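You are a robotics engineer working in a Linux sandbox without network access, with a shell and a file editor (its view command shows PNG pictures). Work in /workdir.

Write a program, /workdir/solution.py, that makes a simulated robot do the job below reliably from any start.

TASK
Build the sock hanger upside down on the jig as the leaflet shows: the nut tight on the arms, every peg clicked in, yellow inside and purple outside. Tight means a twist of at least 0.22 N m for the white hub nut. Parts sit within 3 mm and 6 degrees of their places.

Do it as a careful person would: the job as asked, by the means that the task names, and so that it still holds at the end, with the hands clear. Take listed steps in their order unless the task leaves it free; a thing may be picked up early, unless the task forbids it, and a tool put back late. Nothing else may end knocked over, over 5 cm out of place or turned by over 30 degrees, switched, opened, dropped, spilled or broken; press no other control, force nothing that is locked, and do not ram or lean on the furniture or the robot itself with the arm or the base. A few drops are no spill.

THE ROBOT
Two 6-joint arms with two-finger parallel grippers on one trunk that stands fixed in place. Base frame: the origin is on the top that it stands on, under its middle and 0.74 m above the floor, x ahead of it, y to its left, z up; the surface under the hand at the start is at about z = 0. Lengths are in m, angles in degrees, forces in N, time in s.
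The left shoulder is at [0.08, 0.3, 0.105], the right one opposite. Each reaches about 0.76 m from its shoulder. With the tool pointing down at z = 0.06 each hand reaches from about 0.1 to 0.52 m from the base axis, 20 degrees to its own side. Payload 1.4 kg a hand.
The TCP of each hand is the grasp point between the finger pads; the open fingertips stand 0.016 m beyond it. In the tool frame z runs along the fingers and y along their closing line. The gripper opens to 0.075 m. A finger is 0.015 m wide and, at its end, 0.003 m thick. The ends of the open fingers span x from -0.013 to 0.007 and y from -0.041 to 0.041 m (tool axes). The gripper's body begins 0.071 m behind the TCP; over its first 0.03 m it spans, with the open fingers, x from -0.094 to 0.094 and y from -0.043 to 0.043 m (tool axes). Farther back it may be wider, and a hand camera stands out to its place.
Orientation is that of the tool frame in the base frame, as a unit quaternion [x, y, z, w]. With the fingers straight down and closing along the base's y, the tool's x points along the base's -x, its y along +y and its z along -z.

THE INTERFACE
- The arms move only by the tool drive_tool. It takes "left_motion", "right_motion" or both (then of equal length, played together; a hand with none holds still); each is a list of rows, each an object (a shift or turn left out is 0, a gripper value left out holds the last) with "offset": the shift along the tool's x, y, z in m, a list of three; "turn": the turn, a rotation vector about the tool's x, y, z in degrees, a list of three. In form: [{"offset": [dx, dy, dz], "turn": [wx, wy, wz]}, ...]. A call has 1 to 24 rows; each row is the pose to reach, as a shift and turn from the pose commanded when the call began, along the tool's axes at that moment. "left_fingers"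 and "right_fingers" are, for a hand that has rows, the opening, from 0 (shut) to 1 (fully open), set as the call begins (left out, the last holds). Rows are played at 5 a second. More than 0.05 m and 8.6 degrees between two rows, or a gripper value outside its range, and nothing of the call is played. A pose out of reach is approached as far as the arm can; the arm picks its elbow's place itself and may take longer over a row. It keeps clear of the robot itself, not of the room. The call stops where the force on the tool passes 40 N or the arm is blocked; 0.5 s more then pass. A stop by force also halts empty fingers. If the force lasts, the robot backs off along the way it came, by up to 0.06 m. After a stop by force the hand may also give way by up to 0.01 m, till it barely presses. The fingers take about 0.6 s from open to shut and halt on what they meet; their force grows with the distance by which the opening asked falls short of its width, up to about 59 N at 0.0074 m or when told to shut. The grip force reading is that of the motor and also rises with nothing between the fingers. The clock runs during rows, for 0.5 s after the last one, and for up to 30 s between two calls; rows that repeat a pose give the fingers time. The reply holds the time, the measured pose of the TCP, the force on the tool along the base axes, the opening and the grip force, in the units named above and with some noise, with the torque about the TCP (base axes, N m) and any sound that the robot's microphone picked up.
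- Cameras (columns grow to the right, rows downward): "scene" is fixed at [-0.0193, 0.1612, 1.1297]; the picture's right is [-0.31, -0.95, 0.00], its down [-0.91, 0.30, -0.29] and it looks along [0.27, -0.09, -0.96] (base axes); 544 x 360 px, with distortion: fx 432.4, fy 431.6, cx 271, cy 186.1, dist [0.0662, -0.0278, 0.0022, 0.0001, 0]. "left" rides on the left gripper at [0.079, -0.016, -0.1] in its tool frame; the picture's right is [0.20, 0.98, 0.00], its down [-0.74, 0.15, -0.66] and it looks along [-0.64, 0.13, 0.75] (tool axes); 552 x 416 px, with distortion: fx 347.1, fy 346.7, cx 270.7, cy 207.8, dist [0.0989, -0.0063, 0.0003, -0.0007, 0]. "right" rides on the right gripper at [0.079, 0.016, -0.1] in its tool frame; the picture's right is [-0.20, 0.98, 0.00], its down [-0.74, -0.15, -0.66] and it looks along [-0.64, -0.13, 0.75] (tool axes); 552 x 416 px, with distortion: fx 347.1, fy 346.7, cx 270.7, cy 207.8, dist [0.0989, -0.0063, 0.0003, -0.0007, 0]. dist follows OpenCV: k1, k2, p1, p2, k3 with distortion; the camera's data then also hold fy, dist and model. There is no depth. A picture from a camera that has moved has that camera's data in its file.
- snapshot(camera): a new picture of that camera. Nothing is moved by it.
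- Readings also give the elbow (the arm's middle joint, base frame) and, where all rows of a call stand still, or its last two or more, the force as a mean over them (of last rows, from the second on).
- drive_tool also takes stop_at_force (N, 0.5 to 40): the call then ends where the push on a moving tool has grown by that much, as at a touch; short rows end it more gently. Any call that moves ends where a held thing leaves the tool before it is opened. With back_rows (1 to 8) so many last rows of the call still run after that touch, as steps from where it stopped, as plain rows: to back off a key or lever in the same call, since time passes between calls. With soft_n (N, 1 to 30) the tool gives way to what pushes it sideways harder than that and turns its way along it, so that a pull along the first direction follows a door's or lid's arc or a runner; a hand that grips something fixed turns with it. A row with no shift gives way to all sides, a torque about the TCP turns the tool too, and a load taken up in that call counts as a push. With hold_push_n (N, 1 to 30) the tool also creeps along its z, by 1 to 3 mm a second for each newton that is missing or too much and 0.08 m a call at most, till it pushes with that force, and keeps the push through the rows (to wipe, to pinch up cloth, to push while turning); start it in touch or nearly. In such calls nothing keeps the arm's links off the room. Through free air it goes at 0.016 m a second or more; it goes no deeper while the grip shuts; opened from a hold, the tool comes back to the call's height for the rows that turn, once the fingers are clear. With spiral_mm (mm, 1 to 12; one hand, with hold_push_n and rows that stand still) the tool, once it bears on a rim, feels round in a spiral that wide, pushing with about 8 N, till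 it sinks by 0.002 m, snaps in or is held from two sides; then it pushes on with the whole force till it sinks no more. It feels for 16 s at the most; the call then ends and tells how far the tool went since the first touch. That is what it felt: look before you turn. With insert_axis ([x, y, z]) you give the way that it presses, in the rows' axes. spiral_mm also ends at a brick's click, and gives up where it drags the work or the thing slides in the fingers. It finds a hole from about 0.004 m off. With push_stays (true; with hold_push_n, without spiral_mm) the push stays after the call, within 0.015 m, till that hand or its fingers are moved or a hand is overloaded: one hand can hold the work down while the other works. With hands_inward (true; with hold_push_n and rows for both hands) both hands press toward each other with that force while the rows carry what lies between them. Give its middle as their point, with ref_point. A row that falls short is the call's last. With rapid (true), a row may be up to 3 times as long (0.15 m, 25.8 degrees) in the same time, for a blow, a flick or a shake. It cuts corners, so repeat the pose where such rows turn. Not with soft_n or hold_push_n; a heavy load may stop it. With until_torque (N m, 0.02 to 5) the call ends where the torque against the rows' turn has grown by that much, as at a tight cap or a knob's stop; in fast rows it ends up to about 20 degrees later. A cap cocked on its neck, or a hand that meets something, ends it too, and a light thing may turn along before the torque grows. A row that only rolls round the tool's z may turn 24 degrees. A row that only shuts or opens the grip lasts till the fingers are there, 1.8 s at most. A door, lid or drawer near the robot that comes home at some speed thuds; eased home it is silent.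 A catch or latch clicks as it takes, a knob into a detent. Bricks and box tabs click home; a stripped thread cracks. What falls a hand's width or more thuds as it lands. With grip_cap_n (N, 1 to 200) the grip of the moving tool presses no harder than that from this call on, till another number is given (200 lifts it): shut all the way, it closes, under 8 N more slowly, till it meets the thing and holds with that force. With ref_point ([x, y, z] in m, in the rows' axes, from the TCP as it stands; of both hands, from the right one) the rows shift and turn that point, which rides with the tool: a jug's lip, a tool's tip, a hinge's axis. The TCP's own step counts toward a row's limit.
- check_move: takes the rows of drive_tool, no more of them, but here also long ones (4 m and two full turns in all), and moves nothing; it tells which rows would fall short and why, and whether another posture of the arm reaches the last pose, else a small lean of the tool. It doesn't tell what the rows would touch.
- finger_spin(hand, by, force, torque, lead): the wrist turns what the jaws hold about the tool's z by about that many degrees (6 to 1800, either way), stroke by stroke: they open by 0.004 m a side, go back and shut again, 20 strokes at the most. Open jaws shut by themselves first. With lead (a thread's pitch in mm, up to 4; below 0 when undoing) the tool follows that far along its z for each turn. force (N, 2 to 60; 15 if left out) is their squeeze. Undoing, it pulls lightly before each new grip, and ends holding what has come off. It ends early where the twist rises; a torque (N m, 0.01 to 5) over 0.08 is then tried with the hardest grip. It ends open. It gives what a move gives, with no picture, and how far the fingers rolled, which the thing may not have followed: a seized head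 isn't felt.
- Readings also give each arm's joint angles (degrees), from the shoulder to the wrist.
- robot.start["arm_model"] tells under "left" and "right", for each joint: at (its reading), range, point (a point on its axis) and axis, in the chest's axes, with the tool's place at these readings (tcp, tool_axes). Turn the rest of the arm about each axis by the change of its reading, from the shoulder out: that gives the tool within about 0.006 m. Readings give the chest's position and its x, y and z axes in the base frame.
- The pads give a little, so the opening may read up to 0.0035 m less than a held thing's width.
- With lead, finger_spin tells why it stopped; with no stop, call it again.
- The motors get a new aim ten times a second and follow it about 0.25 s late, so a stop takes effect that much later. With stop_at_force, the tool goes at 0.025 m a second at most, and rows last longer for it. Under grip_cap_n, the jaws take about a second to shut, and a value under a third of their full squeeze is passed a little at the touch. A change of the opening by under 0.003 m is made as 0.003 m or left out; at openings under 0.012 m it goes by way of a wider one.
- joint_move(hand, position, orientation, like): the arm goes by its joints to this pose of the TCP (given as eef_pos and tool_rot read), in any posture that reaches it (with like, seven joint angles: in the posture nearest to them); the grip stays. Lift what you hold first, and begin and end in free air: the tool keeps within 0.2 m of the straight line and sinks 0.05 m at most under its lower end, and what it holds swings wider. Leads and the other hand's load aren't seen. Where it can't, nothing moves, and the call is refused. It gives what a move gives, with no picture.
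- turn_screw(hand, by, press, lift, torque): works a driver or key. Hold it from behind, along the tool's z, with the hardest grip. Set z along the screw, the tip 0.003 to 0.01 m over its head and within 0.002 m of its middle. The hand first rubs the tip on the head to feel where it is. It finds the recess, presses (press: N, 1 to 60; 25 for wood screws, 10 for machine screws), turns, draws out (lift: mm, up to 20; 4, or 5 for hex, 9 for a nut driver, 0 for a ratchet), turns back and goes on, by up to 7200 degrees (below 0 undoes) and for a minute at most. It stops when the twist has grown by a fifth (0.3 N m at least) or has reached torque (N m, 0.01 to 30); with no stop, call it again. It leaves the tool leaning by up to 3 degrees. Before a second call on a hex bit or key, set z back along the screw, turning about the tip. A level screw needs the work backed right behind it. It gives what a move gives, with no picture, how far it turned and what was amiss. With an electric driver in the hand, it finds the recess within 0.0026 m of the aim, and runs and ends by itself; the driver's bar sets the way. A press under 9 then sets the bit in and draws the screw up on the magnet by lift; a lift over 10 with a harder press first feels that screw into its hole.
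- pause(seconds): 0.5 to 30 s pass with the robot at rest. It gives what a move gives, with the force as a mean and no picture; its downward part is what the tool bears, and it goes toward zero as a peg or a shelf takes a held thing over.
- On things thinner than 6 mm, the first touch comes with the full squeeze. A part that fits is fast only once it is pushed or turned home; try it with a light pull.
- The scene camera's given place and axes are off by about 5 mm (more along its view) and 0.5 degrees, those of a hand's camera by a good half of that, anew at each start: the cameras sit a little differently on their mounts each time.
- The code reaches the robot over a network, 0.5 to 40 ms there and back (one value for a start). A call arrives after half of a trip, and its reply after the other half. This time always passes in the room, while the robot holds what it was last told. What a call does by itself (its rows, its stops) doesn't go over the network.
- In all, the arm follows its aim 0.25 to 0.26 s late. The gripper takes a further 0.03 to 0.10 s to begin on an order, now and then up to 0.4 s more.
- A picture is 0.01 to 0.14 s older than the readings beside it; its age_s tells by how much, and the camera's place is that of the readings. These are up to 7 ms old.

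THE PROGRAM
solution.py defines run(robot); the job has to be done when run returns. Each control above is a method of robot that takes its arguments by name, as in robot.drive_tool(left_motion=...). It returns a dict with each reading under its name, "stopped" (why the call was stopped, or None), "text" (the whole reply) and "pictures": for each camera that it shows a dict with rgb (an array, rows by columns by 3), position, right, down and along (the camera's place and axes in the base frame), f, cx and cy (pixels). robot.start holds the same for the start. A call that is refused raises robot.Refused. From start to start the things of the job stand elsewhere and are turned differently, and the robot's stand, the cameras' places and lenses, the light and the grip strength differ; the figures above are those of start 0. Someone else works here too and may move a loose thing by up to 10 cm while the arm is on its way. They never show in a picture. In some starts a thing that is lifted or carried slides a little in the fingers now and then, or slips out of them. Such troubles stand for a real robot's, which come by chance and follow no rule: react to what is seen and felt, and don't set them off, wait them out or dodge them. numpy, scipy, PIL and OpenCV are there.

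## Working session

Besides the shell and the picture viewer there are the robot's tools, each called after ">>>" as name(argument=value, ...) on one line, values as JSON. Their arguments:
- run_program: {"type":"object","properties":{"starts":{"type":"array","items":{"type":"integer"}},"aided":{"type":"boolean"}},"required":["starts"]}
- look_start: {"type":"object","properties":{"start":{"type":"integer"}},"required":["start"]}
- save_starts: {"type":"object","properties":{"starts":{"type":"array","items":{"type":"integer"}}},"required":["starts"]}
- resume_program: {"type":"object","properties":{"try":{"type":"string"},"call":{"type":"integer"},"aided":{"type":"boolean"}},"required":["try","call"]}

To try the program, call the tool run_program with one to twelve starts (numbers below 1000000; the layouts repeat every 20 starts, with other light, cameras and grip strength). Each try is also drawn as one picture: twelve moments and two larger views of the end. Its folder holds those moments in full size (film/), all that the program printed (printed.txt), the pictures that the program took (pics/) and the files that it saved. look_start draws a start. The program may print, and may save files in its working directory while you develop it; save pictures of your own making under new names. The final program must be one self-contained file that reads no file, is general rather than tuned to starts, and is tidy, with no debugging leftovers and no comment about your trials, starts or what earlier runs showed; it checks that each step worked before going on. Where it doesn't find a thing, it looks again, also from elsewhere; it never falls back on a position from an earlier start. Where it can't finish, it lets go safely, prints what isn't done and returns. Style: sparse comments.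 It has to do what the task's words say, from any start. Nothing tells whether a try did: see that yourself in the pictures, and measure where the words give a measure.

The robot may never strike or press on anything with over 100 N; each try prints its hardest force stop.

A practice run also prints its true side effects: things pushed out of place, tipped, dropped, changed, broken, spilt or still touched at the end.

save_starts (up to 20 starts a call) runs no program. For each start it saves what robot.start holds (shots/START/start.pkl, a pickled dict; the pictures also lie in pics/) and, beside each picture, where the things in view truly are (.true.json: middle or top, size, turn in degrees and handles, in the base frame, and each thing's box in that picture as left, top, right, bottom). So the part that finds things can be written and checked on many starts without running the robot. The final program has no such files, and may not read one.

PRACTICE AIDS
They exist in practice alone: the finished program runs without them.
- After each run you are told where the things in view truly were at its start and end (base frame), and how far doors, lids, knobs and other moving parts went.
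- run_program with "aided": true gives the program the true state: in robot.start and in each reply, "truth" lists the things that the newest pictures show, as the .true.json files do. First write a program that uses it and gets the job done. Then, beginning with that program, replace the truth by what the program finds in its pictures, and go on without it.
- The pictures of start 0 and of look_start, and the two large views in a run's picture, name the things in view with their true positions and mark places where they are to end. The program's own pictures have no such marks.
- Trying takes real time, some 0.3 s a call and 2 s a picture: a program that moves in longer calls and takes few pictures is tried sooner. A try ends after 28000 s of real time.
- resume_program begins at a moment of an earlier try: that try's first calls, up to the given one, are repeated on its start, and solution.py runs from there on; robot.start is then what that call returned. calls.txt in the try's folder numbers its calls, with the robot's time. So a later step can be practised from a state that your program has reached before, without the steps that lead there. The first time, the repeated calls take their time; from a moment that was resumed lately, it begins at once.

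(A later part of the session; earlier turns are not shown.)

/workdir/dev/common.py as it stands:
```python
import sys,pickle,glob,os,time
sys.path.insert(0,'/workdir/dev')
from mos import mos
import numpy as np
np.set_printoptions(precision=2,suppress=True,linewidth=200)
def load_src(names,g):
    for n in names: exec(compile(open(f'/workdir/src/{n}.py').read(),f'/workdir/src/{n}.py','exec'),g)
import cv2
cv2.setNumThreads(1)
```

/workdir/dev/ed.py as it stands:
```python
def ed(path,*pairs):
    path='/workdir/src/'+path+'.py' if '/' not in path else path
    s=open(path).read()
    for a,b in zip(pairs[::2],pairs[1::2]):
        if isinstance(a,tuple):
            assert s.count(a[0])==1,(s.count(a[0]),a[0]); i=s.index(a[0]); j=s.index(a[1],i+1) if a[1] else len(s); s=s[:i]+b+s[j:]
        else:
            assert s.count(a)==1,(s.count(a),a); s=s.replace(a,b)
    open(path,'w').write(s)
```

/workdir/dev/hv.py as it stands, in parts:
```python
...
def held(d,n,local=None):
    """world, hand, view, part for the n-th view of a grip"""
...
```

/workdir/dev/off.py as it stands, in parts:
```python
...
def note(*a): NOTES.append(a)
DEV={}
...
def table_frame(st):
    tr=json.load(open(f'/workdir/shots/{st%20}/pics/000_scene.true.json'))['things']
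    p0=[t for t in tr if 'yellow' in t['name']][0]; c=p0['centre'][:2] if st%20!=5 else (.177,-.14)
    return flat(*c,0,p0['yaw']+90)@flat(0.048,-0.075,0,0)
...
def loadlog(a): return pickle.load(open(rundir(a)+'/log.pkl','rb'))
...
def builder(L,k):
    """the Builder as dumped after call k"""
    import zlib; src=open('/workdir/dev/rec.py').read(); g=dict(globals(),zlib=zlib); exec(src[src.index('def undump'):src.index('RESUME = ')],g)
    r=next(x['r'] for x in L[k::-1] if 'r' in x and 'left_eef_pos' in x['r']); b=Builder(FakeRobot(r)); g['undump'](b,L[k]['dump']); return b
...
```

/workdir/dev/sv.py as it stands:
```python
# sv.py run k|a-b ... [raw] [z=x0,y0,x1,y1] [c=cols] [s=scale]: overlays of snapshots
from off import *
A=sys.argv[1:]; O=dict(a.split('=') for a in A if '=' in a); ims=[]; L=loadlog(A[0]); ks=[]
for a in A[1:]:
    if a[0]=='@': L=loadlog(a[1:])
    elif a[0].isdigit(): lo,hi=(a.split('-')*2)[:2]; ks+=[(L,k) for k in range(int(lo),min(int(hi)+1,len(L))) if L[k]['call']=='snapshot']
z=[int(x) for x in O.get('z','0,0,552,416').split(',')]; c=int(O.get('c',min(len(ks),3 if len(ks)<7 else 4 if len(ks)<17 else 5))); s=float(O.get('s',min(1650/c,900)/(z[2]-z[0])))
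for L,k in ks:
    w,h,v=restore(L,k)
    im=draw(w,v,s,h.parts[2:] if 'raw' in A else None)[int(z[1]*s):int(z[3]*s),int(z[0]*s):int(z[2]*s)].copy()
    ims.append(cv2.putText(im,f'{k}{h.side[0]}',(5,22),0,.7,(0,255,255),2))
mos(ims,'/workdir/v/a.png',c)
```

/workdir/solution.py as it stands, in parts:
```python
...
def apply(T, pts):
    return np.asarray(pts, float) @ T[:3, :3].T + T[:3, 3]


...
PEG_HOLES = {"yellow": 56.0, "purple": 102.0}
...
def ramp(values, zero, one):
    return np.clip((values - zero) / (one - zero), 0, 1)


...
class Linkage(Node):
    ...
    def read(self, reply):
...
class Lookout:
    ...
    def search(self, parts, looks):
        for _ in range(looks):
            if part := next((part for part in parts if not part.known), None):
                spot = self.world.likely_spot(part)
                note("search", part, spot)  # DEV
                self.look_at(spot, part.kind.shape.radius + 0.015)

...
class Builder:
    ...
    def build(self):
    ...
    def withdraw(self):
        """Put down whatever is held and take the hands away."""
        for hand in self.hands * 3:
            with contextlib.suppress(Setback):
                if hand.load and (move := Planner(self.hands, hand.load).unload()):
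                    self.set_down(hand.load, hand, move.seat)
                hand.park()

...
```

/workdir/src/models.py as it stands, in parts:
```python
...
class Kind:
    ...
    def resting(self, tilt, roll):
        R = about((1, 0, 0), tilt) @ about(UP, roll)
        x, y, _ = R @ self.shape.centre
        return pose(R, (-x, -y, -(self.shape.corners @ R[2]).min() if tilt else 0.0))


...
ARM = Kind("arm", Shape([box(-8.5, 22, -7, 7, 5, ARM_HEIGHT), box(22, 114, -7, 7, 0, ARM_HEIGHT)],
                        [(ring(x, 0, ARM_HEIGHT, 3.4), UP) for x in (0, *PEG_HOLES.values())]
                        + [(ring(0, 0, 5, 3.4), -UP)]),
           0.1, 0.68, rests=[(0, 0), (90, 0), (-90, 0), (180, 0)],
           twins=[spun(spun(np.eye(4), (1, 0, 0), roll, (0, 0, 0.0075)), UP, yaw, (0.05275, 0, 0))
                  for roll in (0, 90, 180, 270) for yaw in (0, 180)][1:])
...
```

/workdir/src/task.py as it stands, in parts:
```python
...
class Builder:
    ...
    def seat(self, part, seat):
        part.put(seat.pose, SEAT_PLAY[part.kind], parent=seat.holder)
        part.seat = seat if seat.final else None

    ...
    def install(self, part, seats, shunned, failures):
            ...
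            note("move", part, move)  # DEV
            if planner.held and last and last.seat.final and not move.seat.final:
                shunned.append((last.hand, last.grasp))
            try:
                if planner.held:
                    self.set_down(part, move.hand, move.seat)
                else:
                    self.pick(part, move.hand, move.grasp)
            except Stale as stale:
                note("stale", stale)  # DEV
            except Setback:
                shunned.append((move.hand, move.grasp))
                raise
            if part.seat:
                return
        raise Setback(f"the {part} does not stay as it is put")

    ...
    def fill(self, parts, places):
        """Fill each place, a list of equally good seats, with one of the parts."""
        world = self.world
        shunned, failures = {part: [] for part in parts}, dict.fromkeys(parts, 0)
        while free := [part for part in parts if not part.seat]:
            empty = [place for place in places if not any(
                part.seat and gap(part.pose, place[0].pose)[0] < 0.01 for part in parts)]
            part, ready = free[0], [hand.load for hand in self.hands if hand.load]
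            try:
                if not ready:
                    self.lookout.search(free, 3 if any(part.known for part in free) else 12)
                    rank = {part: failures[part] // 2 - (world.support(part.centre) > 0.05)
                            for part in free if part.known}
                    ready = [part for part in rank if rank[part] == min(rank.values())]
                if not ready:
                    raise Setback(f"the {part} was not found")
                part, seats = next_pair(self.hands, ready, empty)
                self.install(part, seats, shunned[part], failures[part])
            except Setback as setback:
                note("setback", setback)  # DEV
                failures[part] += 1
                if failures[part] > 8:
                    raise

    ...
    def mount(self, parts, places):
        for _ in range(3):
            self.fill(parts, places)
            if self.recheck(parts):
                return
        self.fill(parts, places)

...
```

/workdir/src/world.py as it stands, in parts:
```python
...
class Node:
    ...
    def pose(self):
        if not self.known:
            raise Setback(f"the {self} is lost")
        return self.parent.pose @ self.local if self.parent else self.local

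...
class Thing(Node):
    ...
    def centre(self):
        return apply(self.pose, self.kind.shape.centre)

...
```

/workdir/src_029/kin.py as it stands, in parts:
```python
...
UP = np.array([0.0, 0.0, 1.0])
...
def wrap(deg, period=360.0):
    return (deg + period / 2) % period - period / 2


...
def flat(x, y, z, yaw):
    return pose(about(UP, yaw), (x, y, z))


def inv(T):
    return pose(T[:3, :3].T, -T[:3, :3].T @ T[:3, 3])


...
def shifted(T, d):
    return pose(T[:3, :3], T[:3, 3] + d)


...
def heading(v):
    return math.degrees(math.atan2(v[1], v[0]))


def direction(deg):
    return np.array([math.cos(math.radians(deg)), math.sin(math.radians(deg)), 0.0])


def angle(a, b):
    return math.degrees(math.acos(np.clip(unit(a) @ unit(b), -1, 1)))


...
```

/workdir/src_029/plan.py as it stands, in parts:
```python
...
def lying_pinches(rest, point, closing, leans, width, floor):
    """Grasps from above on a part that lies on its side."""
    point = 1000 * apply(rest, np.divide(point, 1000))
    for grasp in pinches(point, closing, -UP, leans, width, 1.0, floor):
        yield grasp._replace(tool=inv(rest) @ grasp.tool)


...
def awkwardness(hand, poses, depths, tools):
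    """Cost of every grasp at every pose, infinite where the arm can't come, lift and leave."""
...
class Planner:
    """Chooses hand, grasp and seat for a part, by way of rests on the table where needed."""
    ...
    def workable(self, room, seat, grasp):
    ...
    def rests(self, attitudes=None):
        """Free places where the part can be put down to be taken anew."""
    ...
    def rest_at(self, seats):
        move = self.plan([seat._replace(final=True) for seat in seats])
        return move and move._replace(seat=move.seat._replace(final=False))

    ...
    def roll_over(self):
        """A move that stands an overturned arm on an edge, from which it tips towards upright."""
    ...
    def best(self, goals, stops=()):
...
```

```bash
cd /workdir; grep -h gripped runs/032_start1{02,15}/trace.txt | cut -c1-60; grep -hE "^\[(228|147|164)\] PICK" runs/032_start1{02,15}/trace.txt | cut -c1-120; cd dev; python3 -B sv.py 032:102 140-149 191-200 228-240 @032:106 175-182 @032:115 143-158 c=4
```

```text
[125] gripped arm 0.0134 0.014 (np.float64(0.001157809076984
[176] gripped arm 0.0143 0.0145 (np.float64(0.00062192437924
[213] gripped arm 0.0134 0.014 (np.float64(0.001223239339830
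[245] gripped arm 0.009 0.0145 (np.float64(0.000167548956825
[261] gripped arm 0.009 0.0145 (np.float64(0.001181084821871
[277] gripped arm 0.009 0.0145 (np.float64(0.001266035924943
[127] gripped arm 0.0134 0.014 (np.float64(0.004169400790783
[162] gripped arm 0.009 0.0145 (np.float64(0.001201110965783
[178] gripped arm 0.0092 0.0145 (np.float64(0.00047278944859
[194] gripped arm 0.0142 0.0145 (np.float64(0.00087188097389
[225] gripped arm 0.0133 0.014 (np.float64(0.000236696299888
[275] gripped arm 0.0142 0.0145 (np.float64(0.00055169861159
[228] PICK arm [ 0.4  -0.06  0.08] right cost 6.018 w 0.0145 at [  5.   -10.35   7.5 ] lean 10 58 to [0.32 0.08 0.07] ti
[147] PICK arm [0.41 0.54 0.01] left cost 6.178 w 0.0145 at [ 5.  -8.9  7.5] lean 0 57 to [0.39 0.12 0.07] tilt 90 33 Fa
[164] PICK arm [0.41 0.54 0.01] left cost 6.152 w 0.0145 at [ 5.  -8.9  7.5] lean 0 57 to [0.39 0.09 0.07] tilt 90 33 Fa
```

View /workdir/v/a.png

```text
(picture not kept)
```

```bash
cd /workdir/dev && python3 -B - <<'E'
from ed import ed
ed('plan','''        yield from lying_pinches(ARM.resting(roll, 0), (x, 0, 7.5), direction(90), leans, 14.5, 6)
''','''        z, width = (10, 10) if x < 22 and roll != 180 else (7.5, 14.5)
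        yield from lying_pinches(ARM.resting(roll, 0), (x, 0, z), direction(90), leans, width, 6)
''')
ed('world','''                if thing.kind.twins and not thing.parent and clear > 1.1 * thing.clearest:
                    thing.clearest = clear
''','''                needed = 0.7 if thing.kind is ARM and thing.pose[2, 2] < 0.9 else 1.1
                if thing.kind.twins and not thing.parent and clear > needed * thing.clearest:
                    thing.clearest = max(clear, thing.clearest)
''')
E
cat > r1.py <<'E'
from off import *
import time
for a,k in (('032:106',210),('032:109',144)):
    L=loadlog(a); b=builder(L,k); w=b.world; arm=next(a for a in w.arms if a.known and a.centre[2]>.05)
    pl=Planner(b.hands,arm); seats=pl.rests([shifted(ARM.resting(t,0),.006*UP) for t in (33,-33)])
    print(a,arm.centre.round(3),round(angle(arm.pose[:3,2],UP)),len(seats)//24,'spots')
    for h,room in zip(pl.hands,pl.rooms):
        tools=[g.tool for g in pl.grasps]; c0=awkwardness(h,[arm.pose],[0],tools)[0]
        ok=[k for k in np.flatnonzero(np.isfinite(c0)) if pl.workable(room,pl.origin,pl.grasps[k])]
        c=awkwardness(h,[s.pose for s in seats],[0]*len(seats),tools)[:,ok]
        good=[(s,ok[g],c[s,g]) for s,g in zip(*np.nonzero(np.isfinite(c))) if pl.workable(room,seats[s],pl.grasps[ok[g]])]
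        print(h.side,np.isfinite(c0).sum(),len(ok),np.isfinite(c).sum(),len(good),good and (c<min(g[2] for g in good)).sum())
    t=time.time(); print(pl.roll_over() is not None,time.time()-t)
E
python3 -B r1.py
```

```text
032:106 [0.52 0.21 0.08] 90 6 spots
left 1 1 9 0 []
right 0 0 0 0 []
False 0.2111344337463379
032:109 [0.53 0.19 0.08] 90 8 spots
left 2 1 10 0 []
right 0 0 0 0 []
False 0.23094916343688965
```

```bash
cd /workdir/dev && python3 -B - <<'E'
from ed import ed
ed('plan',('        if self.part.kind is not ARM or self.part.pose[2, 2] > 0.95:','    def best('),'''        _, sideways, upright = self.part.pose[2, :3]
        if self.part.kind is not ARM or upright > 3 * abs(sideways):
            return None
        roll = 33 if upright > -0.3 else 123
        move = self.rest_at(self.rests([shifted(ARM.resting(tilt, 0), 0.006 * UP)
                                        for tilt in (roll, -roll)]))
        if move is None:
            return self.rest_at(self.rests())
        return move._replace(seat=move.seat._replace(local=shifted(move.seat.local, -0.006 * UP)))

''')
ed('task','''        if not world.nut.seat:  # DEV
          self.mount(''','''        self.mount(''')
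E
python3 -B r1.py | grep -E "True|False"; cd ..
awk 'length>100 && !/# DEV$/ {print FILENAME":"FNR": "$0}' src/*.py; cat src/kin.py src/shape.py; which pyflakes pylint flake8 pycodestyle ruff
```

```text
True 0.38409948348999023
True 0.42130374908447266
src/task.py:112:         """Hold the part over its seat, high enough for the camera to see how it lies in the hand."""
src/task.py:346:         """Turn the nut until it resists; a firm stroke goes in small steps, up to the full torque."""
src/vision.py:107:         return ramp((self.inside & (self.warmth > 0.2))[around].sum() / (around.sum() + 1), 0.2, 0.6)
import contextlib
import functools
import itertools
import math
from collections import namedtuple

import cv2
import numpy as np
from scipy.optimize import linear_sum_assignment
from scipy.sparse.csgraph import dijkstra
from scipy.spatial.transform import Rotation

UP = np.array([0.0, 0.0, 1.0])
SIDE = {"left": 1.0, "right": -1.0}


# ---------------------------------------------------------------- geometry

def unit(v):
    v = np.asarray(v, float)
    return v / (np.linalg.norm(v) + 1e-12)


def wrap(deg, period=360.0):
    return (deg + period / 2) % period - period / 2


def rotation(vec):
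    return cv2.Rodrigues(np.asarray(vec, float))[0]


def rotvec(R):
    return Rotation.from_matrix(R).as_rotvec()


def about(axis, deg):
    return rotation(unit(axis) * math.radians(deg))


def pose(R=None, p=(0, 0, 0)):
    T = np.eye(4)
    if R is not None:
        T[:3, :3] = R
    T[:3, 3] = p
    return T


def flat(x, y, z, yaw):
    return pose(about(UP, yaw), (x, y, z))


def inv(T):
    return pose(T[:3, :3].T, -T[:3, :3].T @ T[:3, 3])


def apply(T, pts):
    return np.asarray(pts, float) @ T[:3, :3].T + T[:3, 3]


def apply_each(poses, pts):
    return pts @ poses[:, :3, :3].swapaxes(1, 2) + poses[:, None, :3, 3]


def shifted(T, d):
    return pose(T[:3, :3], T[:3, 3] + d)


def nudged(T, twist):
    return T @ pose(rotation(twist[3:]), twist[:3])


def spun(T, axis, deg, centre):
    return pose(about(axis, deg), centre) @ shifted(T, -np.asarray(centre))


def adjoint(T):
    A = np.zeros((6, 6))
    A[:3, :3] = A[3:, 3:] = T[:3, :3]
    A[:3, 3:] = np.cross(T[:3, 3], T[:3, :3].T).T
    return A


def heading(v):
    return math.degrees(math.atan2(v[1], v[0]))


def direction(deg):
    return np.array([math.cos(math.radians(deg)), math.sin(math.radians(deg)), 0.0])


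def angle(a, b):
    return math.degrees(math.acos(np.clip(unit(a) @ unit(b), -1, 1)))


def gap(A, B):
    """Distance (m) and angle (degrees) between two poses."""
    cos = (np.trace(A[:3, :3].T @ B[:3, :3]) - 1) / 2
    return np.linalg.norm(A[:3, 3] - B[:3, 3]), math.degrees(math.acos(np.clip(cos, -1, 1)))


def between(A, B, s):
    turn = rotvec(A[:3, :3].T @ B[:3, :3])
    return pose(A[:3, :3] @ rotation(turn * s), A[:3, 3] * (1 - s) + B[:3, 3] * s)


def frame(z, x_hint, p):
    z = unit(z)
    y = unit(np.cross(z, x_hint))
    return pose(np.column_stack([np.cross(y, z), y, z]), p)


def downward(p, yaw, lean=0.0):
    """Tool pose with the camera facing along yaw and the fingers leaning that way."""
    R = about(UP, yaw) @ about((0, 1, 0), 180.0 - lean)
    return pose(R, p)


# -------------------------------------------------------------- kinematics

JOINT_LOW = np.array([-148.0, -88.0, 2.0, -88.0, 2.0, -118.0])
JOINT_HIGH = np.array([173.0, 118.0, 175.0, 88.0, 178.0, 118.0])
JOINT_ZERO = np.array([0.0, 0.0, 90.0, 90.0, 90.0, 0.0])
JOINT_POINTS = np.array([[0.06, 0.3, 0.064], [0.08, 0.3, 0.105], [0.08, 0.3, 0.369],
                         [0.325, 0.3, 0.429], [0.325, 0.3, 0.355], [0.325, 0.3, 0.355]])
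JOINT_AXES = np.array([[0, 0, -1], [0, 1, 0], [0, 1, 0], [0, 1, 0], [1, 0, 0], [0, 0, 1]], float)
TCP_AT_ZERO = np.array([0.281, 0.3, 0.1887])
WRIST_IN_TOOL = np.array([-0.044, 0.0, -0.1663])
LINK_RADII = np.array([49, 42, 42, 42, 44, 55, 45, 38, 38, 46, 42]) / 1000


def chain(side, q):
    """Tool pose, and a point on and the direction of every joint axis."""
    s = SIDE[side]
    R, t = np.eye(3), np.zeros(3)
    points, axes = np.empty((6, 3)), np.empty((6, 3))
    for k, turn in enumerate(np.radians(q - JOINT_ZERO)):
        point, axis = JOINT_POINTS[k] * (1, s, 1), JOINT_AXES[k] * (s, 1, s)
        points[k], axes[k] = R @ point + t, R @ axis
        R = R @ rotation(axis * turn)
        t = points[k] - R @ point
    return pose(R * (-1, 1, -1), R @ (TCP_AT_ZERO * (1, s, 1)) + t), points, axes


def forward(side, q):
    return chain(side, q)[0]


def inverse(side, T, bias=0.0):
    """Elbow-up joint angles for tool poses, and the degrees left to the nearest limit."""
    s = SIDE[side]
    wrist = T[..., :3, :3] @ WRIST_IN_TOOL + T[..., :3, 3] - (0.06, 0.3 * s, 0.105)
    azimuth = np.arctan2(wrist[..., 1], wrist[..., 0])
    cos, sin = np.cos(azimuth)[..., None], np.sin(azimuth)[..., None]
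    R = T[..., :3, :3] * (-1, 1, -1)
    ahead, aside = cos * R[..., 0, :] + sin * R[..., 1, :], cos * R[..., 1, :] - sin * R[..., 0, :]
    pitch = np.arctan2(ahead[..., 2], R[..., 2, 2])
    sway = np.arcsin(np.clip(-aside[..., 2], -1, 1))
    roll = np.arctan2(aside[..., 0], aside[..., 1])
    r = np.hypot(wrist[..., 0], wrist[..., 1]) - 0.02 + 0.074 * np.sin(pitch)
    h = wrist[..., 2] + 0.074 * np.cos(pitch)
    upper, fore, crook = 0.264, math.hypot(0.245, 0.06), math.atan2(0.06, 0.245)
    stretch = (r * r + h * h - upper ** 2 - fore ** 2) / (2 * upper * fore)
    bend = np.arccos(np.clip(stretch, -1, 1))
    shoulder = np.arctan2(r, h) - np.arctan2(fore * np.sin(bend), upper + fore * np.cos(bend))
    elbow = bend + crook
    nod = (pitch - shoulder - elbow) % (2 * math.pi) - math.pi
    q = np.degrees(np.stack([-s * azimuth, shoulder, elbow, nod, s * sway, s * roll], -1))
    q += np.subtract((0, 0, 0, 0, 90, 0), bias)
    room = np.minimum(q - JOINT_LOW, JOINT_HIGH - q).min(-1)
    return q, np.minimum(room, 500 * (1 - stretch))


def twists(points, axes):
    """Base-frame twists, as columns, of turns by one degree about the given axes."""
    return np.vstack([np.cross(points, axes).T, np.transpose(axes)]) * math.radians(1)


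def gravity_torques(side, q):
    tool, points, axes = chain(side, q)
    centres = np.array([(points[1] + points[2]) / 2, (points[2] + points[3]) / 2, points[4],
                        apply(tool, (-0.035, 0, -0.1))])
    borne = (np.arange(6)[:, None] <= (1, 2, 3, 5)) * np.array([1.3, 1.0, 0.6, 0.8]) * 9.8
    levers = borne @ centres - borne.sum(1, keepdims=True) * points
    return (np.cross(levers, -UP) * axes).sum(1)


# ------------------------------------------------------------------ shapes
# Solids are convex lofts through rings of corners; their sizes are in mm.

def ring(x, y, z, r, n=16):
    a = np.arange(n) * 2 * math.pi / n
    return np.column_stack([x + r * np.cos(a), y + r * np.sin(a), np.full(n, float(z))])


def oblong(x0, x1, y0, y1, z):
    return np.array([[x0, y0, z], [x1, y0, z], [x1, y1, z], [x0, y1, z]], float)


def box(x0, x1, y0, y1, z0, z1):
    return np.array([oblong(x0, x1, y0, y1, z0), oblong(x0, x1, y0, y1, z1)])


def slab(length, width, z0, z1):
    return box(-length / 2, length / 2, -width / 2, width / 2, z0, z1)


def lathe(profile, x=0.0, y=0.0, n=16):
    return np.array([ring(x, y, z, r, n) for r, z in profile])


def extruded(outline_xz, width):
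    return np.array([[(x, y, z) for x, z in outline_xz] for y in (-width / 2, width / 2)], float)


def mirrored(half, width):
    return extruded(half + [(-x, z) for x, z in half[::-1]], width)


def rod(a, b, r):
    axis = np.subtract(b, a)
    return apply(frame(axis, (0.01, 1, 0.02), a), lathe([(r, 0), (r, np.linalg.norm(axis))], n=10))


class Shape:
    """Convex solids and hole rims, with points sampled along their edges."""

    def __init__(self, solids, rims=(), step=0.8):
        self.solids = [np.asarray(s, float) / 1000 for s in solids]
        self.corners = np.concatenate([s.reshape(-1, 3) for s in self.solids])
        self.splits = np.cumsum([s.size // 3 for s in self.solids])[:-1]
        self.low, self.high = self.corners.min(0), self.corners.max(0)
        self.centre = (self.low + self.high) / 2
        self.radius = np.linalg.norm(self.corners - self.centre, axis=1).max()
        planes, self.first, edges = [], [], []
        for solid in self.solids:
            self.first.append(len(planes))
            self._add_solid(solid, planes, edges)
        for loop, normal in rims:
            loop, normal = np.asarray(loop) / 1000, np.array(normal, float)
            for a, b in zip(loop, np.roll(loop, -1, 0)):
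                land = unit((a + b) / 2 - loop.mean(0))
                edges.append((a, b, normal, land, -normal, land, True))
        self.planes = np.array(planes)
        self._sample(edges, step / 1000)

    @staticmethod
    def _add_solid(solid, planes, edges):
        rings, n = solid.shape[:2]
        pts = solid.reshape(-1, 3)
        faces = [list(range(n)), list(range((rings - 1) * n, rings * n))]
        faces += [[r * n + i, r * n + (i + 1) % n, (r + 1) * n + (i + 1) % n, (r + 1) * n + i]
                  for r in range(rings - 1) for i in range(n)]
        sides = {}
        for face in faces:
            middle = pts[face].mean(0)
            spokes = pts[face] - middle
            normal = unit(np.cross(spokes, np.roll(spokes, -1, 0)).sum(0) * 1e6)
            normal *= np.sign(normal @ (middle - pts.mean(0)))
            planes.append([*normal, -normal @ middle])
            for i, j in zip(face, face[1:] + face[:1]):
                land = unit(np.cross(normal, pts[j] - pts[i]))
                land *= np.sign(land @ (middle - pts[i]))
                sides.setdefault((min(i, j), max(i, j)), []).extend([normal, land])
        edges += [(pts[i], pts[j], *both, False) for (i, j), both in sides.items()]

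    def _sample(self, edges, step):
        a, b, n1, land1, n2, land2, rim = (np.array(column) for column in zip(*edges))
        length = np.linalg.norm(b - a, axis=1)
        count = np.maximum(1, np.round(length / step)).astype(int)
        e = np.repeat(np.arange(len(a)), count)
        t = np.concatenate([(np.arange(c) + 0.5) / c for c in count])[:, None]
        pts = a[e] * (1 - t) + b[e] * t
        keep = np.ones(len(e), bool)
        for normal, land in ((n1, land1), (n2, land2)):
            keep &= self.distance(pts - 1e-4 * land[e] - 3e-5 * normal[e]) > 0
        keep |= rim[e]
        e = e[keep]
        self.ends, self.edge, self.along = (a, b), e, t[keep]  # DEV
        self.points, self.rim = pts[keep], rim[e]
        self.tangents = ((b - a) / count[:, None])[e]
        self.normals, self.lands = (n1[e], n2[e]), (land1[e], land2[e])
        self.sharp = ((n1 * n2).sum(1) < 0.5)[e] & ~self.rim
        self.rank = (np.arange(len(e)) * 0.618034) % 1
        self.probes = np.concatenate([self.corners, self.points[::5]])

    def distance(self, pts):
        d = pts @ self.planes[:, :3].T + self.planes[:, 3]
        return np.maximum.reduceat(d, self.first, axis=1).min(1)

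    def clearance(self, pts, cap):
        near = ((pts > self.low - cap) & (pts < self.high + cap)).all(1)
        return min(cap, self.distance(pts[near]).min()) if near.any() else cap

    def blocks(self, eye, pts):
        """Whether a solid lies between the eye and each point."""
        rays = pts - eye + 1e-12
        low, high = (self.low - eye) / rays, (self.high - eye) / rays
        hit = np.minimum(low, high).max(1).clip(0) < np.maximum(low, high).min(1).clip(None, 1)
        if hit.any():
            start = (self.planes[:, :3] @ eye + self.planes[:, 3] + 4e-5).astype(np.float32)
            rate = (rays[hit] @ self.planes[:, :3].T + 1e-12).astype(np.float32)
            t = -start / rate
            enter = np.maximum.reduceat(np.where(rate < 0, t, 0), self.first, axis=1)
            leave = np.minimum.reduceat(np.where(rate > 0, t, 9), self.first, axis=1)
            end = 1 - 0.0006 / np.linalg.norm(rays[hit], axis=1, keepdims=True)
            hit[hit] = (np.maximum(enter, 0) < np.minimum(leave, end)).any(1)
        return hit

    def outline(self, eye):
        """Edge samples that face the eye, which are silhouette, and the way onto their face."""
        look = eye - self.points
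        front1, front2 = ((look * n).sum(1) > 0 for n in self.normals)
        contour = np.where(self.rim, front1, front1 != front2)
        index = np.flatnonzero(contour | (self.sharp & front1 & front2))
        land = np.where(front1[index, None], self.lands[0][index], self.lands[1][index])
        return index, contour[index], landwhich: no pyflakes in (/usr/local/sbin:/usr/local/bin:/usr/sbin:/usr/bin:/sbin:/bin)
which: no pylint in (/usr/local/sbin:/usr/local/bin:/usr/sbin:/usr/bin:/sbin:/bin)
which: no flake8 in (/usr/local/sbin:/usr/local/bin:/usr/sbin:/usr/bin:/sbin:/bin)
which: no pycodestyle in (/usr/local/sbin:/usr/local/bin:/usr/sbin:/usr/bin:/sbin:/bin)
which: no ruff in (/usr/local/sbin:/usr/local/bin:/usr/sbin:/usr/bin:/sbin:/bin)
```

```bash
cd /workdir/dev && python3 -B - <<'E'
from ed import ed
ed('task','"""Hold the part over its seat, high enough for the camera to see how it lies in the hand."""','"""Hold the part over its seat, high enough for the camera to see how it is held."""',
'"""Turn the nut until it resists; a firm stroke goes in small steps, up to the full torque."""','"""Turn the nut until it resists; a firm stroke goes in small steps, up to full torque."""',
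('    def undone(self):',None),'''    def undone(self):
        world, tip = self.world, (PEG_HOLES["purple"] / 1000, 0, 0)
        faults = [f"{part} not mounted" for part in world.parts if not part.seat]
        for arm in (arm for arm in world.arms if arm.seat and world.hub.seat):
            miss = apply(arm.pose - world.hub.seat.pose @ arm.seat.local, tip)
            faults += ["arm out of line"] * (math.hypot(*miss[:2]) > 0.003)
        faults += ["nut not tight"] * (not self.tight)
        return [f"{faults.count(fault)} x {fault}" for fault in dict.fromkeys(faults)]


def run(robot):
    builder = Builder(robot)
    DEV["builder"] = builder  # DEV
    try:
        builder.build()
    except (Setback, ValueError) as trouble:
        print(f"Stopped: {trouble}.")
    finally:
        builder.withdraw()
    undone = builder.undone()
    print("Not done: " + ", ".join(undone) if undone else "The sock hanger is built.")
''')
ed('vision','''        return ramp((self.inside & (self.warmth > 0.2))[around].sum() / (around.sum() + 1), 0.2, 0.6)
''','''        warm = around & self.inside & (self.warmth > 0.2)
        return ramp(warm.sum() / (around.sum() + 1), 0.2, 0.6)
''')
ed('kin','import contextlib\n','''"""Builds the sock hanger upside down on its jig: hub, arms, nut, yellow pegs, purple pegs.

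Edge models of all things are fitted to the hand cameras' pictures. One filter learns from these
fits both where the things are and how far each arm's true pose lies off its readings.
"""
import contextlib
''')
E
cat > final.sh <<'E'
#!/bin/bash
cd /workdir; cat src/{kin,shape,models,vision,world,motion,plan,look,task}.py | grep -v '# DEV$' > solution.py; python3 -B -c "import solution"; python3 -B dev/lint.py; md5sum solution.py
E
cat > lint.py <<'E'
import ast,builtins,re,collections
src=open('/workdir/solution.py').read(); T=ast.parse(src)
for i,l in enumerate(src.split('\n'),1):
    if len(l)>100 or l!=l.rstrip() or re.search(r'\bDEV\b|note\(|open\(|pickle',l): print('line',i,l)
load=collections.Counter(n.id for n in ast.walk(T) if isinstance(n,ast.Name) and isinstance(n.ctx,ast.Load))
attr=collections.Counter(n.attr for n in ast.walk(T) if isinstance(n,ast.Attribute) and isinstance(n.ctx,ast.Load))
defs={n.id for n in ast.walk(T) if isinstance(n,ast.Name) and not isinstance(n.ctx,ast.Load)}|{n.name for n in ast.walk(T) if isinstance(n,(ast.FunctionDef,ast.ClassDef,ast.ExceptHandler)) and n.name}|{n.arg for n in ast.walk(T) if isinstance(n,ast.arg)}|{n.asname or n.name for n in ast.walk(T) if isinstance(n,ast.alias)}
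print('undefined',[n for n in load if n not in defs and not hasattr(builtins,n)])
print('unused',[n for n in defs if n not in load and n not in attr and not n.startswith('__') and n!='_'])
print('unused attrs',{n.attr for n in ast.walk(T) if isinstance(n,ast.Attribute) and isinstance(n.ctx,ast.Store) and n.attr not in attr})
for f in ast.walk(T):
    if isinstance(f,ast.FunctionDef):
        L={n.id for n in ast.walk(f) if isinstance(n,ast.Name) and isinstance(n.ctx,ast.Load)}
        S={n.id for n in ast.walk(f) if isinstance(n,ast.Name) and isinstance(n.ctx,ast.Store)}|{a.arg for a in f.args.args}
        if S-L-{'_','self'}: print(f.name,S-L-{'_','self'})
print(len(src.split('\n')),'lines')
E
chmod +x final.sh; ./final.sh; cd ..; grep -n "#" solution.py | grep -v -- "-----"; ls runs/029_start60; grep -c snap\\b runs/029_start60/calls.txt; sed -n '600,603p' runs/029_start60/calls.txt | cut -c1-400
```

```text
4087410358cf1eef6eaf9ee41d5b2feb  solution.py
193:# Solids are convex lofts through rings of corners; their sizes are in mm.
549:        stiffness = np.eye(7) / 0.3 ** 2  # the seventh unknown is the bloom of bright outlines
1346:COMPLIANCE = np.array([0.74, 0.77, 0.74, 6.2, 7.0, 6.0])  # degrees per N m
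1993:# Azimuth towards the middle, radius, height, lean and roll of the tool.
2111:MOUTH = 0.003, 0.0086  # how high a peg stands that is in its hole but not clicked in
2115:TIGHT = 0.5  # N m as read, which includes up to 0.15 of joint friction
2183:        # A peg's outline is easily mistaken among the others, so it is measured over its seat.
2450:            # A weak grip slips round the nut a little short of the full torque.
2528:                way = -np.sign(skew)  # the hub turns to the end of its play before the arm gives
2551:        # Tightening turns the hub to the end of its play, so it is set down halfway there.
calls.txt
film
film.png
log.pkl
pics
printed.txt
solution.py
trace.txt
0
600 970.8 s snapshot
601 972.4 s drive_tool
602 975.2 s drive_tool
603 976.3 s drive_toolTraceback (most recent call last):
  File "<string>", line 1, in <module>
    import solution
  File "/workdir/solution.py", line 2353
    except Setback:
    ^^^^^^
IndentationError: expected an indented block after 'except' statement on line 2352
Traceback (most recent call last):
  File "/workdir/dev/lint.py", line 2, in <module>
    src=open('/workdir/solution.py').read(); T=ast.parse(src)
                                               ~~~~~~~~~^^^^^
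IndentationError: expected an indented block after 'except' statement on line 2352
```

```bash
cd /workdir/dev && python3 -B - <<'E'
from ed import ed
ed('task','''            except Stale as stale:
                note("stale", stale)  # DEV
''','''            except Stale:
                note("stale", sys.exc_info()[1])  # DEV
                continue
''')
s=open('/workdir/src/task.py').read().replace('except Setback as setback:','except Setback:').replace('note("setback", setback)','note("setback", sys.exc_info()[1])'); open('/workdir/src/task.py','w').write(s)
E
./final.sh; cat > u1.py <<'E'
from off import *
for a in ('029:60','029:62','029:65','029:66','029:67','029:69','030:103'):
    L=loadlog(a); k=max(i for i,e in enumerate(L) if 'dump' in e); b=builder(L,k); w=b.world
    f=lambda:np.round([1000*math.hypot(*apply(x.pose-w.hub.seat.pose@x.seat.local,(.102,0,0))[:2]) for x in w.arms],1)
    before=f(); st=[e['state'] for e in L if 'state' in e][-1]['things']
    for t in (w.jig,w.hub,*w.arms): T=st[w.things.index(t)]; t.local=inv(t.parent.pose)@T if t.parent else T
    print(a,before,f(),b.undone(),(w.hub.local[:2,3]*1000).round(1))
E
python3 -B u1.py
```

```text
undefined []
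unused ['run']
unused attrs set()
_add_solid {'edges'}
2604 lines
a942ad6d36363dba319c06bbc0241323  solution.py
029:60 [2.8 5.8 4.6 2.  3.5 4.8] [1.1 2.4 2.5 2.2 1.6 1.6] [] [0.3 0.4]
029:62 [0.5 4.5 2.6 2.6 3.5 1.3] [0.6 2.7 1.4 1.5 2.2 1. ] [] [-0.7 -0.4]
029:65 [1.4 0.8 1.4 0.3 3.7 3.2] [3.8 2.4 1.9 3.2 1.3 1.1] ['2 x arm out of line'] [ 0.6 -0.7]
029:66 [4.3 2.  1.7 1.5 5.6 0.3] [4.4 1.3 1.3 2.  3.4 1.9] ['2 x arm out of line'] [0.1 0.9]
029:67 [2.3 3.5 1.6 1.9 4.5 1.9] [1.6 2.2 0.4 2.8 2.2 0.3] [] [-0.1 -0.2]
029:69 [3.7 4.7 3.9 4.6 2.6 5.5] [3.8 2.2 2.8 2.5 3.3 2.4] ['2 x arm out of line'] [-0.6  0.2]
030:103 [3.  2.5 2.4 2.  0.6 4.1] [4.1 1.3 3.6 2.1 0.9 4.2] ['3 x arm out of line'] [-0.5 -0.8]
```

```bash
cd /workdir/dev && cat > u2.py <<'E'
from off import *
np.set_printoptions(precision=1,suppress=True,linewidth=200)
a=sys.argv[1]; st=int(a.split(':')[1]); L=loadlog(a); k0=max(i for i,e in enumerate(L) if 'dump' in e); b=builder(L,k0); w=b.world
J=table_frame(st)@flat(.065,.315,0,0); print('jig',J[:2,3]*1000,'est',w.jig.pose[:2,3]*1000,heading(w.jig.pose[:3,0]))
def lat(p,J):
    q=apply(inv(J),p)[:2]*1000; n=round((heading(q)-30)/60); d=direction(30+60*n)[:2]; return n%6,d[0]*q[1]-d[1]*q[0]
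for k in range(k0,len(L)):
    if 'state' not in L[k]: continue
    tr=L[k]['r']['truth']; S=L[k]['state']['things']; T=np.full(6,np.nan); E=T.copy()
    for t in tr:
        if 'purple' in t['name']: n,v=lat(t['centre'],J); T[n]=v
    Je=S[0]@flat(0,0,0,90 if heading((inv(J)@S[0])[:3,0])<0 else -90)
    for i in range(1,7): n,v=lat(apply(S[i],(.102,0,0)),Je); E[n]=v
    h=[(apply(inv(J),t['centre'])[:2]*1000,t['yaw']) for t in tr if t['name']=='hanger hub']
    print(k,'true',T,'est',E,'hub',h and h[0],apply(inv(Je),S[8][:3,3])[:2]*1000,round(wrap(heading((inv(S[0])@S[8])[:3,0]),60),1))
E
python3 -B u2.py 030:103; cat ../start0/pics/000_scene.json | head -c 600; cat ../shots/3/pics/000_scene.true.json | python3 -c "
import json,sys; d=json.load(sys.stdin); print([k for k in d]); print({t['name'] for t in d['things']}); print({k for t in d['things'] for k in t})"
```

```text
jig [390. 150.] est [388.7 147.2] 89.60904213439541
1220 true [0.1 3.  nan nan nan nan] est [-1.1  0.9 -3.1  2.5  0.8  1.4] hub (array([ 0., -0.]), -89.0) [ 0.4 -0.5] -0.5
1226 true [0.1 3.  nan nan nan nan] est [-0.1  2.  -1.8  3.   1.8  2.5] hub (array([ 0., -0.]), -89.0) [ 0.4 -0.4] 0.0
1229 true [0.1 3.  nan nan nan nan] est [-0.3  2.2 -1.6  3.2  2.   2.7] hub (array([ 0., -0.]), -89.0) [ 0.4 -0.5] 0.1
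1232 true [0.1 3.  nan nan nan nan] est [-0.3  2.3 -1.5  3.4  2.2  2.9] hub (array([ 0., -0.]), -89.0) [ 0.5 -0.5] 0.2
1236 true [0.1 3.  nan nan nan nan] est [-0.2  2.2 -1.5  3.5  2.4  3. ] hub (array([ 0., -0.]), -89.0) [ 0.6 -0.4] 0.2
1238 true [0.1 3.  nan nan nan nan] est [-0.3  2.1 -1.5  3.5  2.3  3. ] hub (array([ 0., -0.]), -89.0) [ 0.6 -0.5] 0.2
1257 true [-4.4 -3.   nan  nan  nan  nan] est [-3.5 -3.7 -5.7 -1.2 -2.1 -0.7] hub (array([ 0., -0.]), -91.0) [0.4 0. ] -1.6
1260 true [-4.4 -3.   nan  nan  nan  nan] est [-3.6 -3.7 -5.7 -1.1 -2.  -0.8] hub (array([ 0., -0.]), -91.0) [ 0.4 -0. ] -1.6
1263 true [-4.4 -3.   nan  nan  nan  nan] est [-3.4 -3.7 -6.  -2.  -2.1 -0.7] hub (array([ 0., -0.]), -91.0) [0.4 0.3] -1.5
1266 true [-4.4 -3.   nan  nan  nan  nan] est [-3.5 -4.  -6.4 -2.2 -2.2 -0.8] hub (array([ 0., -0.]), -91.0) [0.5 0.4] -1.6
1270 true [-4.4 -3.   nan  nan  nan  nan] est [-3.8 -3.9 -5.8 -2.1 -2.3 -1.1] hub (array([ 0., -0.]), -91.0) [0.4 0.2] -1.6
1272 true [-4.4 -3.   nan  nan  nan  nan] est [-3.8 -3.8 -5.7 -2.  -2.3 -1.2] hub (array([ 0., -0.]), -91.0) [0.4 0.1] -1.6
1290 true [1.4 3.  nan nan nan nan] est [1.9 2.  2.6 3.5 3.1 4.3] hub (array([ 0., -0.]), -88.0) [0.2 0. ] 1.0
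1294 true [1.4 3.  nan nan nan nan] est [1.9 2.1 2.8 3.7 3.2 4.3] hub (array([ 0., -0.]), -88.0) [ 0.2 -0.1] 1.0
1296 true [1.4 3.  nan nan nan nan] est [1.8 2.2 2.8 3.8 3.2 4.2] hub (array([ 0., -0.]), -88.0) [ 0.1 -0.2] 1.1
1310 true [0.1 1.  nan nan nan nan] est [-0.6 -0.3 -0.2  2.7  2.1  2.4] hub (array([ 0., -0.]), -89.0) [ 0.8 -0.5] 0.2
{"position": [-0.0193, 0.1612, 1.1297], "right": [-0.3149, -0.9491, 0.0], "down": [-0.9095, 0.3017, -0.2861], "along": [0.2716, -0.0901, -0.9582], "f": 432.4, "cx": 271.0, "cy": 186.1, "fy": 431.6, "dist": [0.0662, -0.0278, 0.0022, 0.0001, 0], "model": "radial", "age_s": 0.026}['time_s', 'things']
{'white hub nut', 'purple hanger peg', 'hanger hub', 'yellow hanger peg', 'hanger arm'}
{'yaw', 'centre', 'size', 'foot_top_z', 'box', 'tilt', 'name'}
```

```bash
cd /workdir; for r in runs/028_start{43,48,50,53,54,55,58} runs/029*; do echo -n "${r#*start}: "; grep swung $r/trace.txt | tr -d '[]' | awk '{printf "%s%.1f/%.1f ", (NR>1 && $1-p>12)?"=> ":"| ", $3,$4; p=$1} END{print ""}'; done
```

```text
43: | -1.6/0.0 => -1.2/1.9 | 2.6/2.4 => -1.2/-0.0 | 0.4/0.1 | 1.0/-0.1 | -2.2/-0.2 => -1.2/1.9 | 1.0/1.9 | -1.4/2.0 => -0.7/0.3 
48: | -1.2/-0.1 | 1.4/-0.3 => -1.0/-0.3 | 0.6/-0.3 | 3.0/-0.2 => -0.2/-0.6 | 1.3/-0.7 | 1.0/-0.7 | -1.4/-0.9 => -1.1/-0.8 => 0.5/-0.8 
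50: | 0.6/-0.6 | 2.8/-0.5 => 0.8/-1.2 | 1.1/-1.2 | 3.0/-1.3 => 0.5/-1.3 | 3.1/-1.4 => 0.2/-1.4 | 0.2/-1.5 | 0.9/-1.4 => 1.2/-0.2 
53: | 0.3/-0.7 | 1.9/-0.6 => 0.2/-0.6 | -0.0/-1.6 | 1.2/-1.4 | 0.8/-1.6 | 0.1/-1.6 | 0.1/-1.6 => 0.0/-0.0 
54: | -0.6/-0.1 | 1.1/-0.3 | 0.2/-0.2 | 1.0/-0.4 | 1.9/-0.6 => -0.1/-1.3 | 2.4/-1.3 => 1.0/-1.5 | -0.1/-1.6 => 0.9/-0.5 
55: | 2.2/-1.0 => 0.6/-1.4 | 1.5/-1.3 => -0.1/-1.4 | 3.6/-1.5 => 1.6/-1.3 => -0.2/-1.2 | 1.3/-1.2 => 0.2/-1.1 | 1.4/-1.2 => 0.8/-1.4 | 2.8/-1.4 => 0.5/-1.3 | 0.6/-1.3 => -0.1/-0.2 
58: | 2.6/-0.7 => 0.6/-2.2 | 2.9/-2.3 => 1.8/-2.4 => 1.5/-2.2 | 1.3/-1.7 => 1.5/-2.0 | 1.0/-2.1 | 1.3/-2.1 | 2.9/-2.1 => 1.5/-2.0 | 1.1/-2.1 => 1.4/0.0 
60: | 2.4/-0.8 => 1.7/-2.2 => 0.8/-2.1 | 1.4/-2.0 => 0.5/-1.9 | 2.1/-1.7 => 1.8/-2.2 => 1.8/-1.9 => 1.4/-2.0 | 2.2/-2.0 => 1.3/-1.8 | 1.9/-1.8 => 1.5/-1.8 => 0.5/-1.7 | 0.7/-1.9 | 1.0/-1.9 => 0.4/-0.6 
62: | 1.9/-1.4 => 0.3/-1.6 | 0.7/-1.6 | 0.3/-1.5 | -0.9/-1.5 | 1.9/-1.6 => 1.1/-1.4 | 0.9/-1.5 | 0.4/-1.5 => 0.4/-0.4 
65: | 1.0/-1.2 | 1.0/-1.3 | 2.3/-1.2 => 0.6/-1.8 | -0.7/-1.6 | -1.1/-1.6 | 0.3/-1.6 | 1.0/-1.6 => 1.2/-0.1 
66: | 1.5/-0.9 => 1.2/-2.2 | 2.9/-1.9 => 1.3/-2.3 | 2.1/-2.3 => 2.1/-2.3 => 1.6/-2.2 | -0.1/-2.2 | 0.4/-2.0 | 1.7/-2.2 => 0.5/-2.0 | 0.5/-1.8 => 1.1/-0.2 
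67: | 2.4/-1.0 => 1.4/-1.8 | 2.2/-1.7 => 1.3/-1.8 | 1.5/-1.9 => 1.0/-1.7 | 1.6/-1.6 => 1.1/-1.8 | 1.9/-1.6 => -0.3/-1.7 | 1.5/-1.5 => 0.0/-1.7 | 1.7/-1.7 => 1.3/-0.4 
69: | 1.2/-0.1 | 2.7/-0.2 => 1.1/-1.8 | 2.4/-1.6 => 0.9/-1.7 | 1.0/-1.7 | 1.3/-1.7 | 2.2/-1.7 => 1.1/-1.9 | 1.5/-1.8 => 1.2/-0.3 
```

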